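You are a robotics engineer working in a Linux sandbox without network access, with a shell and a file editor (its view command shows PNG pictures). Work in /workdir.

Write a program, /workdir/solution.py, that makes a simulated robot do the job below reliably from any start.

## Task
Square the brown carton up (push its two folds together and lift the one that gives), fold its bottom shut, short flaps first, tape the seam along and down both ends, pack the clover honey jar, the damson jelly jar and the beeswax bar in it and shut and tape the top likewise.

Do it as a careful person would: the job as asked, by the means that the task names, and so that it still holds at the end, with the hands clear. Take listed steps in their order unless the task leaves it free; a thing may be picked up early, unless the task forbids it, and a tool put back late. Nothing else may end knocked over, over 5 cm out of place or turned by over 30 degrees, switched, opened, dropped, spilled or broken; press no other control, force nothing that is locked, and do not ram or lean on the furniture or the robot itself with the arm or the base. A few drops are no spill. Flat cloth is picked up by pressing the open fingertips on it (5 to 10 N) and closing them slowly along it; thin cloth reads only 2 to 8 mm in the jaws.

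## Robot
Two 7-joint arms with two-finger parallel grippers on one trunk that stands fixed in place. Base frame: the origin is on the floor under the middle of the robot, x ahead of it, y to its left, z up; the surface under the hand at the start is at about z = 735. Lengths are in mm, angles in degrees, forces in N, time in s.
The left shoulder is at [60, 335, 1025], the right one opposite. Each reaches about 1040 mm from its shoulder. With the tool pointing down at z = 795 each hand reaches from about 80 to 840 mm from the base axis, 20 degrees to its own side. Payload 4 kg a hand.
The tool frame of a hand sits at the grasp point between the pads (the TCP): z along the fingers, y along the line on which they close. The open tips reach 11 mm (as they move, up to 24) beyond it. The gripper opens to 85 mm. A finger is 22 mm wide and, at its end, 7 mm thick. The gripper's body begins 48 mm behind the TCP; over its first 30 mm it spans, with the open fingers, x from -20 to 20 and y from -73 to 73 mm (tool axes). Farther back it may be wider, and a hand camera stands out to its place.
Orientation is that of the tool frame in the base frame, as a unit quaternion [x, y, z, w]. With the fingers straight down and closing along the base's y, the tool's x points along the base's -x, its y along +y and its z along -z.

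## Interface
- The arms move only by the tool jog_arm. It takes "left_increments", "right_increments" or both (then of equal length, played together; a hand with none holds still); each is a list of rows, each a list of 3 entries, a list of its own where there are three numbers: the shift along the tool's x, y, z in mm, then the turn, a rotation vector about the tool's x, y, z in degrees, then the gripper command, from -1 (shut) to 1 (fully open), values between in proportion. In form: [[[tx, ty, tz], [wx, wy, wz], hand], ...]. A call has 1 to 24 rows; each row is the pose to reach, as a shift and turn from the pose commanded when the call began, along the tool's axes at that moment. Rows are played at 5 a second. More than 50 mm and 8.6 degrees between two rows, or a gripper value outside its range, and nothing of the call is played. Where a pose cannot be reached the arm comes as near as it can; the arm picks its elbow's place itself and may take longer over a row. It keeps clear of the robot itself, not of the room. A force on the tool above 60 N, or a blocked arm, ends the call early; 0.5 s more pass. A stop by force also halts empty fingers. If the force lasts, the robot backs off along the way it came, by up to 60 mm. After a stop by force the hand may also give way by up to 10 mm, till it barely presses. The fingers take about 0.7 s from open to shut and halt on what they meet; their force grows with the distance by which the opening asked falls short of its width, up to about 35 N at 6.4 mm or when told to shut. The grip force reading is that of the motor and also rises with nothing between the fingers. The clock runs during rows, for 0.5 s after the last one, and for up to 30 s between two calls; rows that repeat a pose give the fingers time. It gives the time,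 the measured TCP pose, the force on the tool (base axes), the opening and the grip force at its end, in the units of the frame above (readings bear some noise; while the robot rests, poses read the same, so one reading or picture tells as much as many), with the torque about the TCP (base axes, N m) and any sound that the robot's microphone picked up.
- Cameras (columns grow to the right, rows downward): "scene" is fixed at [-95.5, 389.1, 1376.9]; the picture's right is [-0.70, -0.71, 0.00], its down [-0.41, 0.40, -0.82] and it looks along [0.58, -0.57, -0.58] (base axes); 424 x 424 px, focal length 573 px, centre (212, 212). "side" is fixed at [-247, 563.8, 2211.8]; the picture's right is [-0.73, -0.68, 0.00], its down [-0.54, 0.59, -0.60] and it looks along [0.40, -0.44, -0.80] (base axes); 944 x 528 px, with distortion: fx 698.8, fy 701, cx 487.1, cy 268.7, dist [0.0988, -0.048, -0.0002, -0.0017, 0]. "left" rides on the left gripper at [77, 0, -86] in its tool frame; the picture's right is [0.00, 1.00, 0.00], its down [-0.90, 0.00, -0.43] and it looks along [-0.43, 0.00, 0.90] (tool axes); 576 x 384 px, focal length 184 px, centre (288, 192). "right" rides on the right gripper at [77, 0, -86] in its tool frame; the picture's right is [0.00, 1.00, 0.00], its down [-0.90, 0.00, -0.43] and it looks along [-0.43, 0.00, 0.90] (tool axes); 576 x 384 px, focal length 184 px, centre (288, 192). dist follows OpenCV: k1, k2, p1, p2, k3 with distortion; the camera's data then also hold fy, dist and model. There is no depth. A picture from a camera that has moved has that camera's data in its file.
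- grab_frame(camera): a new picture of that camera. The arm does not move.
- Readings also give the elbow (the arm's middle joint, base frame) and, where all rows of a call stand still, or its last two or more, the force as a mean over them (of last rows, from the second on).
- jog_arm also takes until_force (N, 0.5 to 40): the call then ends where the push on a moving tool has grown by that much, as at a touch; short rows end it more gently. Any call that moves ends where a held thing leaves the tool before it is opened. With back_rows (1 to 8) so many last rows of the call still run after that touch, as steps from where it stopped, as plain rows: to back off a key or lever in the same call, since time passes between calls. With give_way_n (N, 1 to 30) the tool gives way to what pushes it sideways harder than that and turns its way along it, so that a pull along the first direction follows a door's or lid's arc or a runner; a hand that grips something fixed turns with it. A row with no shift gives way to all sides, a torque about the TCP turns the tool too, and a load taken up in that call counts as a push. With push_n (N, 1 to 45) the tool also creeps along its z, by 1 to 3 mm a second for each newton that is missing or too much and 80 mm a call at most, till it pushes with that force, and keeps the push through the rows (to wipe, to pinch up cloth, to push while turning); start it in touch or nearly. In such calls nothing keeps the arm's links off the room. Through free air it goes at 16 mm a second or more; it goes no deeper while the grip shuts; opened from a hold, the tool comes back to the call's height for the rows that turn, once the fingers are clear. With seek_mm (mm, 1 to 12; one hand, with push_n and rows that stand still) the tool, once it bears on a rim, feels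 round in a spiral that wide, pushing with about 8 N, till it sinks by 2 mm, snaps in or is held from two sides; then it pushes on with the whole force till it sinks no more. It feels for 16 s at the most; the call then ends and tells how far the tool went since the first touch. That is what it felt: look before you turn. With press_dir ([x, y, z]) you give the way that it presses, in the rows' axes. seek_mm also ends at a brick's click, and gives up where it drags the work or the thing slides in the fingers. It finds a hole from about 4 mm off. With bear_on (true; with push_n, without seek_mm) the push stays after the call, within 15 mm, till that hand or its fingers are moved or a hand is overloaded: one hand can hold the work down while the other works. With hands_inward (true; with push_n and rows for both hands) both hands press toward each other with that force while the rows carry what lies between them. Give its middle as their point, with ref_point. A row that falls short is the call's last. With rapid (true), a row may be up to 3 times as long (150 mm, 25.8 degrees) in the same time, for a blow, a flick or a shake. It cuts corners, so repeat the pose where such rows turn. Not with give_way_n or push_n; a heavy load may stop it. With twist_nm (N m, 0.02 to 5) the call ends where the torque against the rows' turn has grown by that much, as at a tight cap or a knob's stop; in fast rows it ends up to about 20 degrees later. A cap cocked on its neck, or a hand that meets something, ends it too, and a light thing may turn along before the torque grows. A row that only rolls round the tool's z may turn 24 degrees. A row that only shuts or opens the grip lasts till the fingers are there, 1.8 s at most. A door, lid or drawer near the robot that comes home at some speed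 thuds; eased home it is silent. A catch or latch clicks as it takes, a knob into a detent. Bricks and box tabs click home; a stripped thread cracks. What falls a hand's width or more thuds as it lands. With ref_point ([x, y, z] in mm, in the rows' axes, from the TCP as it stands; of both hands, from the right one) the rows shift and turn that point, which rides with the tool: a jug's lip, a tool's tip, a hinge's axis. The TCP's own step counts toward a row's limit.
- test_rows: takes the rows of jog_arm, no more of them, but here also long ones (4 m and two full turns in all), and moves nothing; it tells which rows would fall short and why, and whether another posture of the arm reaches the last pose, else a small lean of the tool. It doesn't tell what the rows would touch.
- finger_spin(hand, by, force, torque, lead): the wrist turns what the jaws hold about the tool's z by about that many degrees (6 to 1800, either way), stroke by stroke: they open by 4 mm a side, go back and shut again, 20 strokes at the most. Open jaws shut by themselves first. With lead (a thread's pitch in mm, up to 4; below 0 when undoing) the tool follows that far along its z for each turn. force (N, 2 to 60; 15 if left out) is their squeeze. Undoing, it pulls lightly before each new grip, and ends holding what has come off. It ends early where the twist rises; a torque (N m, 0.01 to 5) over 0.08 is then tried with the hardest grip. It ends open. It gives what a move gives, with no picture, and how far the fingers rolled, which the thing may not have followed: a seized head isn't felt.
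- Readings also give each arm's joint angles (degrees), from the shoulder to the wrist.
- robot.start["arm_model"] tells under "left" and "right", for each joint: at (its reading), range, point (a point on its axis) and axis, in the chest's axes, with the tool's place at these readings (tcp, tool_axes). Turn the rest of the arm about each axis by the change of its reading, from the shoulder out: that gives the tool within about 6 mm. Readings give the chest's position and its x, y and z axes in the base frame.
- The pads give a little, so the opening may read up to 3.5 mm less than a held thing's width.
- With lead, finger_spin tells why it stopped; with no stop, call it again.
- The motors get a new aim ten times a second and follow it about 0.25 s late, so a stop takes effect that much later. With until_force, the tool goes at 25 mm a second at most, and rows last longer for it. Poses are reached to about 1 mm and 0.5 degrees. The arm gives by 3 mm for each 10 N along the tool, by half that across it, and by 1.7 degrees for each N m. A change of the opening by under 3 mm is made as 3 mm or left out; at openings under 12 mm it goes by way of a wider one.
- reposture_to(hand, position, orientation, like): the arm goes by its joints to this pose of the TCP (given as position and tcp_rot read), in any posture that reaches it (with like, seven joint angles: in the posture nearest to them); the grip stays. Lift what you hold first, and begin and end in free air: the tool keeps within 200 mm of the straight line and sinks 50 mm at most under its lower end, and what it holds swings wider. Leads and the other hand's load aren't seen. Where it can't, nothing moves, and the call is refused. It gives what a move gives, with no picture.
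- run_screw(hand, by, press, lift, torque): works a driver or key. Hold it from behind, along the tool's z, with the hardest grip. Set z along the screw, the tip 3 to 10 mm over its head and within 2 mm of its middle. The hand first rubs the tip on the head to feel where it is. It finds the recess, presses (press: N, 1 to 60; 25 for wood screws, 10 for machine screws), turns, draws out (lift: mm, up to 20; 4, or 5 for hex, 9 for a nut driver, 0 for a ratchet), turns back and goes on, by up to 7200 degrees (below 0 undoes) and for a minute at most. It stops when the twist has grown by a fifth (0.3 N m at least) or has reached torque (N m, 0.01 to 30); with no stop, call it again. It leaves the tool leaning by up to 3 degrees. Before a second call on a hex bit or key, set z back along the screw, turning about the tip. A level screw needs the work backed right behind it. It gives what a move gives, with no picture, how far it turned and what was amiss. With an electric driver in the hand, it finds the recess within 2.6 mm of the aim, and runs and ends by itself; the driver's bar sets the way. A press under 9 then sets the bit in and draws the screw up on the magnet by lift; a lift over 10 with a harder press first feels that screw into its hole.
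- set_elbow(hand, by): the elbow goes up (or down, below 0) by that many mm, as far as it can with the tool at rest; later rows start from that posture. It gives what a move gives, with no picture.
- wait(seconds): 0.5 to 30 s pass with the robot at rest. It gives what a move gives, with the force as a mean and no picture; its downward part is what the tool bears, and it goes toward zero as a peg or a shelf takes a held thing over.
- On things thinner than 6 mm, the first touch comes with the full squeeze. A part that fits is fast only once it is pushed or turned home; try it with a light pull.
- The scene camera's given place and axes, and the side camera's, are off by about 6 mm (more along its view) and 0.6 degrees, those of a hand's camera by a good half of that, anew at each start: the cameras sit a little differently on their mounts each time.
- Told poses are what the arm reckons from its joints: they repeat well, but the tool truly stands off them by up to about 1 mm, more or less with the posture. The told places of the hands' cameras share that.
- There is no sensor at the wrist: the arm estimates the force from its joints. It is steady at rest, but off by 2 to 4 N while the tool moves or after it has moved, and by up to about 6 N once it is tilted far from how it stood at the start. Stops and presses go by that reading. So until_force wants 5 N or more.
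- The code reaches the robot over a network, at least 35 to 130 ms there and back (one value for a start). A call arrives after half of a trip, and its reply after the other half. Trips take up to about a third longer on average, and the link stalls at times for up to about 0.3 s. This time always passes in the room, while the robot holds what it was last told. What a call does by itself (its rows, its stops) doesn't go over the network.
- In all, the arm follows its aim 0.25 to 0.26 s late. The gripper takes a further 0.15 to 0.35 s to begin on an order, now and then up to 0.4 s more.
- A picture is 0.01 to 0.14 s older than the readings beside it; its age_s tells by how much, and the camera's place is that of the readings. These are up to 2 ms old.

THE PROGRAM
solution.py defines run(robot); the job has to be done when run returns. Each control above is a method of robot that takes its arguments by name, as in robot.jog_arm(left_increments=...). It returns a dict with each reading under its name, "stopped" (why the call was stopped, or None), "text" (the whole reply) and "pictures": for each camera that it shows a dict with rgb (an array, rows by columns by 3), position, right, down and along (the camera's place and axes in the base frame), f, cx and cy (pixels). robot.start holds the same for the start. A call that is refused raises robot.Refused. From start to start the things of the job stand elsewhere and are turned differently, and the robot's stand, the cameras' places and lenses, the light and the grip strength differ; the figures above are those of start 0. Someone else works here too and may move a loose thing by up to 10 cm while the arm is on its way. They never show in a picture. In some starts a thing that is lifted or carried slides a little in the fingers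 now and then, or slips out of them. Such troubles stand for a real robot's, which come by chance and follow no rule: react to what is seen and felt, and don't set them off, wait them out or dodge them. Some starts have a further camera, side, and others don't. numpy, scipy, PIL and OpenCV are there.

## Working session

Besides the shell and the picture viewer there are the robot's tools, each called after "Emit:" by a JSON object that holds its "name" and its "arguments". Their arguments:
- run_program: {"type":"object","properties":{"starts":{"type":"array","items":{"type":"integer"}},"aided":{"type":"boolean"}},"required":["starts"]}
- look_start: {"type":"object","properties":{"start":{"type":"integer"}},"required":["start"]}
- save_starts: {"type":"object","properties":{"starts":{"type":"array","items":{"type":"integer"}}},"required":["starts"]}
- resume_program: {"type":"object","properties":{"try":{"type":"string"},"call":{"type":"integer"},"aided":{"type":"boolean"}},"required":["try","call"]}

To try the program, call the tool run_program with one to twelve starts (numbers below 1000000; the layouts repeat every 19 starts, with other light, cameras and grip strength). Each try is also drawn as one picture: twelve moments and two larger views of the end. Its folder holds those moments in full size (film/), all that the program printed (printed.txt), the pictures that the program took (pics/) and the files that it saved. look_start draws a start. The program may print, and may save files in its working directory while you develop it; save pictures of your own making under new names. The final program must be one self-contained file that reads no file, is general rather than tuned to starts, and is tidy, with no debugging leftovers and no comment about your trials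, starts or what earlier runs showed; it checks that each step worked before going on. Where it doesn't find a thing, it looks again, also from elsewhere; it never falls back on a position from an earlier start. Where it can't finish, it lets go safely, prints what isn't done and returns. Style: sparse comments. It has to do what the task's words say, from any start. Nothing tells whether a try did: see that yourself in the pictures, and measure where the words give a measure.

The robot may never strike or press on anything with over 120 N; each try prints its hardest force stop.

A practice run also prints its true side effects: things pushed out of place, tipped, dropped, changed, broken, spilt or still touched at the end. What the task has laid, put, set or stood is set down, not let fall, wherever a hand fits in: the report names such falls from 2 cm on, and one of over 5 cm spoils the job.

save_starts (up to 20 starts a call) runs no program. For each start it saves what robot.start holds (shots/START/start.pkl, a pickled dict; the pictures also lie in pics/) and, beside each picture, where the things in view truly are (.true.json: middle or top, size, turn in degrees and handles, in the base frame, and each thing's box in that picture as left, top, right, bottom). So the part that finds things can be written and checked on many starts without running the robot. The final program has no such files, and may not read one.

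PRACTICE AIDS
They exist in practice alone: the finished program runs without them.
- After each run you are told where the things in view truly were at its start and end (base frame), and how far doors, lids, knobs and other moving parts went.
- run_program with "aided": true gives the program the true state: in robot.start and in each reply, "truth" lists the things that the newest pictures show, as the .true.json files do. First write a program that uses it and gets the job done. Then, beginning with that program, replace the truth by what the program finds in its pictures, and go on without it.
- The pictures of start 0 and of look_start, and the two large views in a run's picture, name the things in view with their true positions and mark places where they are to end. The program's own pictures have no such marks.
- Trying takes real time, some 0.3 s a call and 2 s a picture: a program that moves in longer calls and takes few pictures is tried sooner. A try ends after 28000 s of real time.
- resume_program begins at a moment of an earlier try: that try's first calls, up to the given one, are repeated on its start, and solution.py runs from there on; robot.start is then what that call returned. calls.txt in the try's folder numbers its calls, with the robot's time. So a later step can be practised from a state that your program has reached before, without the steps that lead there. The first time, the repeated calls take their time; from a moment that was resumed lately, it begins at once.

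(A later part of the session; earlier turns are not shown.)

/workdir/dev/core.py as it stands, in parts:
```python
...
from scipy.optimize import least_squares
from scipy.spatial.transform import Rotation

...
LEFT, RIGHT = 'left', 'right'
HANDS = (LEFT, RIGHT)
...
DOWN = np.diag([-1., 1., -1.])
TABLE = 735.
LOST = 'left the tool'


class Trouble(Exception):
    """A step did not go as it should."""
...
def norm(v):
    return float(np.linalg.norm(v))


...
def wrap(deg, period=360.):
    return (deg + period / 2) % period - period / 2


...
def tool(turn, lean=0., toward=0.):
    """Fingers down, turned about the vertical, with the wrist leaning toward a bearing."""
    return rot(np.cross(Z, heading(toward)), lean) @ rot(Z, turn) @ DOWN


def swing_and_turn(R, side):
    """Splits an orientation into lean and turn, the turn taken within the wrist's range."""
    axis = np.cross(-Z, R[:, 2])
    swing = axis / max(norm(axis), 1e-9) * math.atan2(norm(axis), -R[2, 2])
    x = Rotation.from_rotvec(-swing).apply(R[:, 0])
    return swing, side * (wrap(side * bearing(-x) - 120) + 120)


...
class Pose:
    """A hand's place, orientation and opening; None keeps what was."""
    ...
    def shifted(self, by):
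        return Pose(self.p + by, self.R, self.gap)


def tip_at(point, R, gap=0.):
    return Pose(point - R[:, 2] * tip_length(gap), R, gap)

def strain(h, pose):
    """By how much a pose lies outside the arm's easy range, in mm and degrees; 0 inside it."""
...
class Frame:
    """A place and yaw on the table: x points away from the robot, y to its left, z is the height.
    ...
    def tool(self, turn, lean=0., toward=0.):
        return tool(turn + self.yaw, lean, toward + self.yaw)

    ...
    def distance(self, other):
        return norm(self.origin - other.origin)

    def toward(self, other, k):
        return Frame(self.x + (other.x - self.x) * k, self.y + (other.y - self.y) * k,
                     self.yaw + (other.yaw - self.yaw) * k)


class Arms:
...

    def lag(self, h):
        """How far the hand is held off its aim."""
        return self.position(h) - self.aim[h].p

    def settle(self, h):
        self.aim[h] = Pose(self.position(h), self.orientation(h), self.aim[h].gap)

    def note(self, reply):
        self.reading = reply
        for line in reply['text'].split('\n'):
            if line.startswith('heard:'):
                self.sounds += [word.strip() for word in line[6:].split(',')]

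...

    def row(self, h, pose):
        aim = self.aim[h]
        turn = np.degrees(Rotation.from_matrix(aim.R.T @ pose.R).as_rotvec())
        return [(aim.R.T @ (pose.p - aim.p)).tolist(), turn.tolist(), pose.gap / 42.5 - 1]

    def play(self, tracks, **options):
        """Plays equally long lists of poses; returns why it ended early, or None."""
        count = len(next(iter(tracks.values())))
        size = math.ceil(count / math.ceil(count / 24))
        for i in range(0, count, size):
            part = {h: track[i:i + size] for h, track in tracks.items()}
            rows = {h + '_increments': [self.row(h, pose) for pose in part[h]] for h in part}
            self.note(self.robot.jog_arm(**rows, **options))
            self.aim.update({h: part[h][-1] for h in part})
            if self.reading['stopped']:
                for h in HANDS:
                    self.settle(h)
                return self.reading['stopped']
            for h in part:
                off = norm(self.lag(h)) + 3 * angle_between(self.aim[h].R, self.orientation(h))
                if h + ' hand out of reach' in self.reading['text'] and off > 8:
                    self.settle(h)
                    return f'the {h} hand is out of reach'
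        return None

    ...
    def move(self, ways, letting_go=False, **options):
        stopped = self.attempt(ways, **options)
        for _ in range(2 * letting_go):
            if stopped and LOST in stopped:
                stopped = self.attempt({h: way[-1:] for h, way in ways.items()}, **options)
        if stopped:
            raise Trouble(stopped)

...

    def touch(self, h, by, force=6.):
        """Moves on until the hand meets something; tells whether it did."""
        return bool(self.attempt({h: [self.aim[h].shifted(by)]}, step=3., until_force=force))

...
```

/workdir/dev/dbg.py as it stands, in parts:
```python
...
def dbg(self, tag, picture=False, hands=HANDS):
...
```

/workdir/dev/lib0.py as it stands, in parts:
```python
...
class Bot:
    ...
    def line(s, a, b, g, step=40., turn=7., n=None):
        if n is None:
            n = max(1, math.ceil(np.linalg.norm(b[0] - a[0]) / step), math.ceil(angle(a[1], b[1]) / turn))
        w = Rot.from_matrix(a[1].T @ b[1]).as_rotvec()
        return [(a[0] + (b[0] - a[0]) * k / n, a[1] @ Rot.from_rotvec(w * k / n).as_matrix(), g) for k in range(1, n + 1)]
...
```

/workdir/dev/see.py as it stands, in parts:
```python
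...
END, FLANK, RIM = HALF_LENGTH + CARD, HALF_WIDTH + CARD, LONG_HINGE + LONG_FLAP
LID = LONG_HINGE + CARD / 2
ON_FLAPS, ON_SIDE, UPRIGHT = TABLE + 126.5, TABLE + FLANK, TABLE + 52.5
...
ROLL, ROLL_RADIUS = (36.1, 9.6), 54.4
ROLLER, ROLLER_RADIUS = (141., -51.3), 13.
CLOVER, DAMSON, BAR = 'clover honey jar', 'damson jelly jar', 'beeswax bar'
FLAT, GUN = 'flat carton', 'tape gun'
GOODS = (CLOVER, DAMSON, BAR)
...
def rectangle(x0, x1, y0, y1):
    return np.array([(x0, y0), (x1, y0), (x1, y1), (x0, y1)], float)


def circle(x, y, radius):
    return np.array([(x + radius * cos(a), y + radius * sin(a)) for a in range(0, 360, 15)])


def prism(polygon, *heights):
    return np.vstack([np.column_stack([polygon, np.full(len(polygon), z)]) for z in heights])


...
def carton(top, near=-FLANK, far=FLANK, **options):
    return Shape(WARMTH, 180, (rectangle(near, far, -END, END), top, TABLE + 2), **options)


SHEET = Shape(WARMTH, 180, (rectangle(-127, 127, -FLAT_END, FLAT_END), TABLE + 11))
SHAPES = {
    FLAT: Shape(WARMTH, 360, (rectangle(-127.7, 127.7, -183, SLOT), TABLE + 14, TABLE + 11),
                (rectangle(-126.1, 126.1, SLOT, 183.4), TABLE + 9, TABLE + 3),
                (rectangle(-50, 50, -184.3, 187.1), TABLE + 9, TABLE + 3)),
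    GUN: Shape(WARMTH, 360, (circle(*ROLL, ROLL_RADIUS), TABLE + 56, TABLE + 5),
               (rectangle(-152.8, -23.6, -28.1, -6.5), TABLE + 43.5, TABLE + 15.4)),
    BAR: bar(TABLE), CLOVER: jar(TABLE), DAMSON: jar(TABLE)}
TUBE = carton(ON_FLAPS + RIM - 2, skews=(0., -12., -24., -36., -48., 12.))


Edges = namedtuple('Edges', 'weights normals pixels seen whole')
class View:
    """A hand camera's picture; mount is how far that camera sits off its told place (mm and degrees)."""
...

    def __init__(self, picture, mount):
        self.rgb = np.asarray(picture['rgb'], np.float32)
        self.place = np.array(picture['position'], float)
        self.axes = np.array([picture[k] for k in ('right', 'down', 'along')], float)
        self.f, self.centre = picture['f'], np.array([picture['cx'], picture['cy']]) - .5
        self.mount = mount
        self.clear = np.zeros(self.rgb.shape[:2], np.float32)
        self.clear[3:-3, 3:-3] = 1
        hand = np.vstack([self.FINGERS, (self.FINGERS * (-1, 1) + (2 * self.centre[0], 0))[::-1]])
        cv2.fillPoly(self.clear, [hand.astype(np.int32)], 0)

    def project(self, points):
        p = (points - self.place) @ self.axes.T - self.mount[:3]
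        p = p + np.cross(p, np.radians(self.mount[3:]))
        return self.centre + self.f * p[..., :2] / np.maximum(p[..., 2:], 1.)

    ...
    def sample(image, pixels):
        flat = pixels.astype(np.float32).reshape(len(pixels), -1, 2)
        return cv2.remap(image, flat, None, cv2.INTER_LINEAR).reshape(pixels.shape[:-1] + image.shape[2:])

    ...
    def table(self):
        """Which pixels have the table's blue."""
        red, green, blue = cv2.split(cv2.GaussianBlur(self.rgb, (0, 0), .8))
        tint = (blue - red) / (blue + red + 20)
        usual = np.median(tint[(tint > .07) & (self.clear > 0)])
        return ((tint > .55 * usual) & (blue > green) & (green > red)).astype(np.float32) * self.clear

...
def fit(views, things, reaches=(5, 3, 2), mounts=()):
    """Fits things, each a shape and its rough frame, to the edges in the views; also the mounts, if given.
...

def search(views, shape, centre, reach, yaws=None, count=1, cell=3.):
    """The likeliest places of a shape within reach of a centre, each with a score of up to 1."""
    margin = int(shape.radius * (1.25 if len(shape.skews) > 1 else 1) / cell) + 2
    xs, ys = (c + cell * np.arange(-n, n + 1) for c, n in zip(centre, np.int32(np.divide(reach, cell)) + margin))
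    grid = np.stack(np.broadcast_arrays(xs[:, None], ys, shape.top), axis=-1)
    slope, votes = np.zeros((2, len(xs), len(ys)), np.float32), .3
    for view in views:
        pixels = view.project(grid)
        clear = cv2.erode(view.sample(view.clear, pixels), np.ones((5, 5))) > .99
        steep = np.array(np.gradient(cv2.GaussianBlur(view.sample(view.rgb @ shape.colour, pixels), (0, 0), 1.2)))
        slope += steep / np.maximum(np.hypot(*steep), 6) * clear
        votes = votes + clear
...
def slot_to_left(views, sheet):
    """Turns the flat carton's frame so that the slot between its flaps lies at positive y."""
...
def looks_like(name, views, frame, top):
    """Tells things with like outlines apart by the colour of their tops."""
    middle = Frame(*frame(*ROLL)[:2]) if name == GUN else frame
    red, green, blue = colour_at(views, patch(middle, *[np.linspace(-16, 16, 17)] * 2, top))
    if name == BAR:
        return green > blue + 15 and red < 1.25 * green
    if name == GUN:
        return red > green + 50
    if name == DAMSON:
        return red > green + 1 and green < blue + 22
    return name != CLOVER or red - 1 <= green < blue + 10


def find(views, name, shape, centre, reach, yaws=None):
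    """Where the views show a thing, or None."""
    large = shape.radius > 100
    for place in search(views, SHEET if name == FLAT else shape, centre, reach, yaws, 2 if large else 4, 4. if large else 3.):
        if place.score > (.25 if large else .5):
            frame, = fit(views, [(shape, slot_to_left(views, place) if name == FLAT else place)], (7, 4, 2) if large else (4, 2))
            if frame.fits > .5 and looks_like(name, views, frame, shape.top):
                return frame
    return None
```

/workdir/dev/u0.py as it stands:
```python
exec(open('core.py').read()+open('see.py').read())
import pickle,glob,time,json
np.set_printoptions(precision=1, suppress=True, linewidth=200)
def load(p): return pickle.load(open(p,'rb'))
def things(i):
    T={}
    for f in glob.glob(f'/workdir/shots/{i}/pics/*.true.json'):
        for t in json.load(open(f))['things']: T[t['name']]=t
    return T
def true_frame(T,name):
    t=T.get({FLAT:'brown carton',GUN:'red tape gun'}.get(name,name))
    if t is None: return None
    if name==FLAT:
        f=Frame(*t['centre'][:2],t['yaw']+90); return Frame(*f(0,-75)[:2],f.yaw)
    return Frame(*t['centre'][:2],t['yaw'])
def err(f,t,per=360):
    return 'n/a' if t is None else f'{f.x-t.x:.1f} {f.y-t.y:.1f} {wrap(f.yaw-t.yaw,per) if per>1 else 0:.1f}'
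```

```bash
cd /workdir/dev
python3 - <<'E'
s=open('see.py').read()
s=s.replace("return green > blue + 15 and red < 1.25 * green","return green - blue > 1.5 * (red - green) + 10")
s=s.replace("return red > green + 1 and green < blue + 22","return red > green + 1 and red + blue > 2 * green + 7")
s=s.replace('''    def __init__(self, picture, mount):''','''    def __init__(self, picture, mount, gap=85.):''')
s=s.replace('''        hand = np.vstack([self.FINGERS, (self.FINGERS * (-1, 1) + (2 * self.centre[0], 0))[::-1]])
''','''        half = self.FINGERS if gap > 78 else self.FINGERS[:4]
        hand = np.vstack([half, (half * (-1, 1) + (2 * self.centre[0], 0))[::-1]])
''')
s=s.replace('''def find(views, name, shape, centre, reach, yaws=None):
    """Where the views show a thing, or None."""
    large = shape.radius > 100
    for place in search(views, SHEET if name == FLAT else shape, centre, reach, yaws, 2 if large else 4, 4. if large else 3.):
        if place.score > (.25 if large else .5):
            frame, = fit(views, [(shape, slot_to_left(views, place) if name == FLAT else place)], (7, 4, 2) if large else (4, 2))
''','''def find(views, name, shape, near, reach, yaws=None):
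    """Where the views show a thing within reach of a frame, or None."""
    large = shape.radius > 100
    outline = SHEET if name == FLAT else shape
    for place in search(views, outline, near, reach, yaws, *((2, 4.) if large else (4, 3.))):
        if place.score > (.25 if large else .5):
            place = slot_to_left(views, place) if name == FLAT else place
            frame, = fit(views, [(shape, place)], (7, 4, 2) if large else (4, 2))
''')
s=s.replace("def search(views, shape, centre, reach,","def search(views, shape, near, reach,").replace("within reach of a centre, each","within reach of a frame, each")
s=s.replace("xs, ys = (c + cell * np.arange(-n, n + 1) for c, n in zip(centre, np.int32(np.divide(reach, cell)) + margin))",
"span = int(reach / cell) + margin\n    xs, ys = (middle + cell * np.arange(-span, span + 1) for middle in (near.x, near.y))")
s=s.replace("FLAT, GUN = 'flat carton', 'tape gun'","FLAT, CARTON, GUN = 'flat carton', 'carton', 'tape gun'")
s=s.replace("TUBE = carton(ON_FLAPS + RIM - 2, skews=(0., -12., -24., -36., -48., 12.))","""TUBE = carton(ON_FLAPS + RIM - 2, skews=(0., -12., -24., -36., -48., 12.))
BOTTOM_UP, ON_ITS_SIDE = carton(ON_FLAPS + LID), carton(ON_SIDE + FLANK, -RIM, LID + 2)
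OPEN_BOX, SHUT_BOX = carton(UPRIGHT + RIM - 2), carton(UPRIGHT + LID)""")
open('see.py','w').write(s)
s=open('core.py').read()
s=s.replace("from scipy.spatial.transform","from scipy.spatial.distance import cdist\nfrom scipy.spatial.transform")
s=s.replace("""    def lag(self, h):""","""    def joints(self, h):
        return np.array(self.reading[h + '_joint angles'], float)

    def lag(self, h):""")
s=s.replace("""    def row(self, h, pose):""","""    def reposture(self, h, pose, joints):
        try:
            self.note(self.robot.reposture_to(hand=h, position=pose.p.tolist(), like=list(joints),
                                              orientation=Rotation.from_matrix(pose.R).as_quat().tolist()))
        except self.robot.Refused:
            return
        self.settle(h)

    def row(self, h, pose):""")
s=s.replace("""            self.note(self.robot.jog_arm(**rows, **options))
""","""            try:
                self.note(self.robot.jog_arm(**rows, **options))
            except self.robot.Refused as refusal:
                return str(refusal)
""")
s=s.replace("""    def touch(self, h, by, force=6.):""","""    def rise(self, height, hands=HANDS, **options):
        ways = {h: [self.aim[h].at_height(height)] for h in hands if self.aim[h].p[2] < height - 1}
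        if ways:
            self.move(ways, **options)

    def touch(self, h, by, force=6.):""")
s=s.replace("""        return Pose(self.p + by, self.R, self.gap)
""","""        return Pose(self.p + by, self.R, self.gap)

    def at_height(self, z):
        return self.shifted(Z * (z - self.p[2]))
""")
s=s.replace("TABLE = 735.\n","TABLE = 735.\nSAFE = TABLE + 305\n")
open('core.py','w').write(s)
E
cat > plan.py <<'E'


FOOTPRINTS = {
    FLAT: [(rectangle(-128, 128, -186, 188), 13)],
    GUN: [(np.vstack([circle(*ROLL, ROLL_RADIUS), circle(*ROLLER, 16), [(-46, -30), (-46, 28)]]), 60),
          (rectangle(-153, -23, -29, -6), 45)],
    BAR: [(rectangle(-43, 43, -21, 21), 25)],
    CLOVER: [(circle(0, 0, 27), 67)], DAMSON: [(circle(0, 0, 27), 67)]}
WIDTH = {CLOVER: 54., DAMSON: 54., BAR: 42., GUN: 22.}
GUN_GRIP, GUN_LEAN, GUN_HEIGHT = (-44., -17.3), 45., TABLE + 29


def footprint(name, frame):
    """Points round a thing, at the height of its top."""
    points = []
    for outline, height in FOOTPRINTS[name]:
        hull = cv2.convexHull(np.float32(outline))[:, 0]
        for a, b in zip(hull, np.roll(hull, -1, axis=0)):
            points.append(prism(np.linspace(a, b, math.ceil(norm(b - a) / 8), endpoint=False), TABLE + height))
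    return frame.place(np.vstack(points))


def hand_balls(pose):
    """The hand and wrist as balls: x, y, z and radius."""
    half = pose.gap / 2
    balls = [(0, 0, z, 45) for z in (-90, -130, -180, -240, -300)] + [(-42, 0, -102, 22)]
    for side in (-1, 1):
        balls += [(0, side * (half + 1), 2, 11), (0, side * (half + 7), -18, 13), (0, side * (42 + half / 4), -45, 21),
                  (0, side * 45, -72, 21), (80, side * 18, -99, 24)]
    balls = np.array(balls, float)
    return np.column_stack([pose.p + balls[:, :3] @ pose.R.T, balls[:, 3]])


def load_balls(name, frame, lift=0.):
    return np.column_stack([prism(footprint(name, frame)[:, :2], TABLE + lift), np.zeros(len(footprint(name, frame)))])


def clearance(balls, obstacles):
    """The least distance from balls to posts that stand on the table; below them it counts sideways."""
    above = np.maximum(balls[:, 2:3] - obstacles[:, 2], 0)
    return (np.hypot(cdist(balls[:, :2], obstacles[:, :2]), above) - balls[:, 3:]).min()


def gun_grip(gun, lean, z=0., gap=55.):
    return Pose(gun(*GUN_GRIP, GUN_HEIGHT + z), gun.tool(180, lean, 180), gap)


class Bench:
    """The table top as surveyed: its near edge, what stands fixed on it or ends it, and the loose things."""

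    def __init__(self, views, things):
        self.things = things
        cell = 5.
        xs, ys = np.arange(110, 900, cell), np.arange(-950, 650, cell)
        grid = np.stack(np.broadcast_arrays(xs[:, None], ys, TABLE), axis=-1)
        bare = np.uint8(np.max([view.sample(view.table(), view.project(grid)) for view in views], axis=0) > .6)
        solid = cv2.morphologyEx(bare, cv2.MORPH_OPEN, np.ones((5, 5)))
        self.edge = np.percentile(xs[solid.argmax(axis=0)[solid.any(axis=0)]], 40)
        covered = np.zeros_like(bare)
        for name, frame in things.items():
            for outline, _ in FOOTPRINTS[name]:
                cells = (frame.place(prism(outline, 0))[:, :2] - (xs[0], ys[0])) / cell
                cv2.fillPoly(covered, [cv2.convexHull(np.int32(np.rint(cells[:, ::-1])))], 1)
        free = bare | cv2.dilate(covered, np.ones((3, 3)))
        free[xs < self.edge + 15] = 1
        _, labels, stats, _ = cv2.connectedComponentsWithStats(cv2.morphologyEx(1 - free, cv2.MORPH_OPEN, np.ones((3, 3))))
        self.blocked = (labels > 0) & (stats[labels, cv2.CC_STAT_AREA] > 100)
        self.corner, self.cell = np.array([xs[0], ys[0]]), cell
        shell = self.blocked & (cv2.erode(np.uint8(self.blocked), np.ones((3, 3))) == 0)
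        inner = self.blocked & (cv2.erode(np.uint8(self.blocked), np.ones((41, 41))) == 0)
        inner[np.arange(len(xs)) % 4 > 0] = inner[:, np.arange(len(ys)) % 4 > 0] = False
        self.fixed = prism(grid[shell | inner][:, :2], TABLE + 270)
        ahead = self.fixed[(self.fixed[:, 1] > -480) & (self.fixed[:, 1] < -70), 0]
        self.work = Frame(min(max(445, self.edge + 122), ahead.min(initial=900) - 139), -205, 25)

    def obstacles(self, *but):
        return np.vstack([self.fixed] + [footprint(name, frame) for name, frame in self.things.items() if name not in but])

    def bears(self, frame):
        """Whether a place lies well on the table."""
        i, j = np.int32((frame.origin[:2] - self.corner) / self.cell)
        return frame.x > self.edge + 45 and not self.blocked[i, j]

    def grasp(self, name, frame, height, leans):
        """The best pose for the left hand to take a jar or the bar in, and how much room that has."""
        obstacles = self.obstacles(name)
        turns = [t for t in frame.yaw + np.arange(-2, 3) * 180 if -15 <= t <= 310] if name == BAR else range(0, 301, 15)

        def rated(turn, lean):
            pose = Pose(frame(0, 0, height), tool(turn, lean, turn), 85. if name != BAR else 70.)
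            room = min(clearance(hand_balls(pose), obstacles), 25) - strain(LEFT, pose) - strain(LEFT, pose.shifted(Z * 200))
            return room - abs(turn - 100) / 50 - abs(lean) / 8, pose, room
        return max((rated(turn, lean) for turn in turns for lean in leans), key=lambda option: option[0])[1:]

    def in_the_way(self, frame):
        return frame.y < 150 and frame.x < self.work.x + 170

    def aside(self, name, pose):
        """A roomy place left of the work for a thing held in a pose, and how high to carry it there."""
        frame, obstacles = self.things[name], self.obstacles(name)
        others = [other for key, other in self.things.items() if key != name and key in GOODS]

        def rated(goal):
            room = clearance(np.array([[goal.x, goal.y, TABLE, 0]]), obstacles)
            shortage = max(0, 85 - room) + sum(max(0, 125 - goal.distance(other)) for other in others)
            return 6 * (shortage + strain(LEFT, pose.shifted(goal.origin - frame.origin))) + goal.distance(frame)

        def way_room(goal, lift):
            balls = np.vstack([hand_balls(pose.shifted(Z * lift)), load_balls(name, frame, lift)])
            steps = np.linspace(0, 1, 2 + int(goal.distance(frame) / 12))
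            return [clearance(balls + np.r_[(goal.origin - frame.origin) * k, 0], obstacles) for k in steps]
        goals = [Frame(x, y, frame.yaw) for x in range(280, 621, 20) for y in range(175, 400, 20)]
        goals = sorted(filter(self.bears, goals), key=rated)[:40]
        for lift in (20, 85):
            for goal in goals:
                room = way_room(goal, lift)
                if rated(goal) < rated(goals[0]) + 150 and min(room) > min(6, room[0] - 1):
                    return goal, lift
        raise Trouble(f'no place was found for the {name}')

    def gun_stand(self):
        """The nearest place where the gun is out of the way and can be taken from behind."""
        gun, obstacles = self.things[GUN], self.obstacles(GUN, FLAT)

        def rated(goal):
            grip = gun_grip(goal, GUN_LEAN)
            room = clearance(np.vstack([load_balls(GUN, goal), hand_balls(grip)]), obstacles)
            shortage = max(0, 20 - room) + strain(RIGHT, grip) + max(0, self.edge + 110 - goal.x)
            return 10 * shortage + goal.distance(gun) + 2 * abs(wrap(goal.yaw - gun.yaw))
        return min((Frame(x, y, yaw) for x in range(440, 541, 20) for y in (-620, -640) for yaw in (5, 15, 25)), key=rated)

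    def flat_way(self, flat, goal):
        """Frames along which the flat carton slides to a goal with the most room."""
        obstacles = self.obstacles(FLAT)

        def way(back, moved, turned):
            middle = flat.toward(goal, moved)
            middle = Frame(middle.x - back, middle.y, flat.toward(goal, turned).yaw)
            return [a.toward(b, k) for a, b in ((flat, middle), (middle, goal)) for k in (.25, .5, .75, 1)]

        def rated(option):
            frames = way(*option)
            room = [clearance(load_balls(FLAT, frame), obstacles) - max(0, self.edge + 60 - frame.x) for frame in frames]
            return sum(min(r, 15) for r in room) + 5 * min(min(room), 8) - option[0] / 10 - 3 * abs(option[1] - option[2])
        return way(*max(((b, m, t) for b in (0, 25, 50, 90) for m in (.1, .5, .9) for t in (.1, .5, .9)), key=rated))
E
cat > u6.py <<'E'
exec(open('u0.py').read()); exec(open('plan.py').read())
ims=[]
for s in (13,15,2,6,17):
    T=things(s); V={}; mounts={h:np.zeros(6) for h in HANDS}
    for h in HANDS:
        D=[load(f'/workdir/runs/046_start{s}/s{k}{h}.pkl') for k in range(3)]
        V[h]=[View(d['pic'],mounts[h]) for d in D]
    t0=time.time(); A=V[LEFT]+V[RIGHT]
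    sheet,=search(A,SHEET,Frame(460,-130),330,cell=5.)
    flat,=fit(A,[(SHAPES[FLAT],slot_to_left(A,sheet))],(9,5,3),list(mounts.values()))
    F={FLAT:flat,GUN:find(V[RIGHT],GUN,SHAPES[GUN],Frame(480,-500),330)}
    for k in GOODS: F[k]=find(V[LEFT],k,SHAPES[k],Frame(480,150),380)
    B=Bench(A,F)
    im=np.full((400,750,3),255,np.uint8); P=lambda p:(int((600-p[1])/2),int((900-p[0])/2))
    def dots(pts,c):
        for p in pts: cv2.circle(im,P(p),1,c,-1)
    dots(B.obstacles(),(0,0,0)); cv2.line(im,P((B.edge,600)),P((B.edge,-900)),(0,150,0))
    print(s,'edge',B.edge,'cx',B.work.x,len(B.fixed),f't={time.time()-t0:.1f}')
    g=B.gun_stand(); B.things[GUN]=g; dots(footprint(GUN,g),(0,0,255))
    for k in GOODS:
        if B.in_the_way(F[k]):
            pose,room=B.grasp(k,F[k],TABLE+(52 if k!=BAR else 28),(0,20,35,-20)); goal,lift=B.aside(k,pose)
            print('  ',k,swing_and_turn(pose.R,1),room,goal.origin,lift); cv2.line(im,P(F[k].origin),P(goal.origin),(255,0,0)); B.things[k]=goal; dots(footprint(k,goal),(0,0,255))
            for b in hand_balls(pose): cv2.circle(im,P(b),int(b[3]/2),(200,200,0))
    for f in B.flat_way(flat,Frame(B.work.x,-280,0))[1::2]: dots(footprint(FLAT,f),(200,0,200))
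    print('  rooms',[round(B.grasp(k,B.things[k],TABLE+z,(l,))[1]) for k,z,l in zip(GOODS,(52,52,28),(-20,40,15))],f't={time.time()-t0:.1f}')
    ims.append(im)
ims.append(im*0)
cv2.imwrite('/workdir/v/a.png',np.vstack([np.hstack(ims[k:k+2]) for k in (0,2,4)]))
E
python3 u6.py
```

```text
13 edge 280.0 cx 445.0 966 t=0.7
   clover honey jar (array([ 0.2, -0.3,  0. ]), 30.0) 25.0 [540. 175.   0.] 20
   damson jelly jar (array([ 0., -0.,  0.]), 105.0) 25.0 [400. 175.   0.] 20
  rooms [25, 25, 25] t=1.3
15 edge 110.0 cx -14.0 2103 t=0.8
  rooms [25, 25, -17] t=2.3
2 edge 160.0 cx 411.0 1388 t=0.8
   clover honey jar (array([ 0., -0.,  0.]), 105.0) 25.0 [340. 195.   0.] 85
   damson jelly jar (array([ 0., -0.,  0.]), 105.0) 25.0 [480. 175.   0.] 20
  rooms [25, 25, 25] t=2.2
6 edge 280.0 cx 445.0 985 t=0.7
  rooms [25, 25, 25] t=1.2
17 edge 335.0 cx 457.0 840 t=0.7
   damson jelly jar (array([ 0., -0.,  0.]), 105.0) 25.0 [540. 175.   0.] 20
  rooms [25, 25, 25] t=1.2
```

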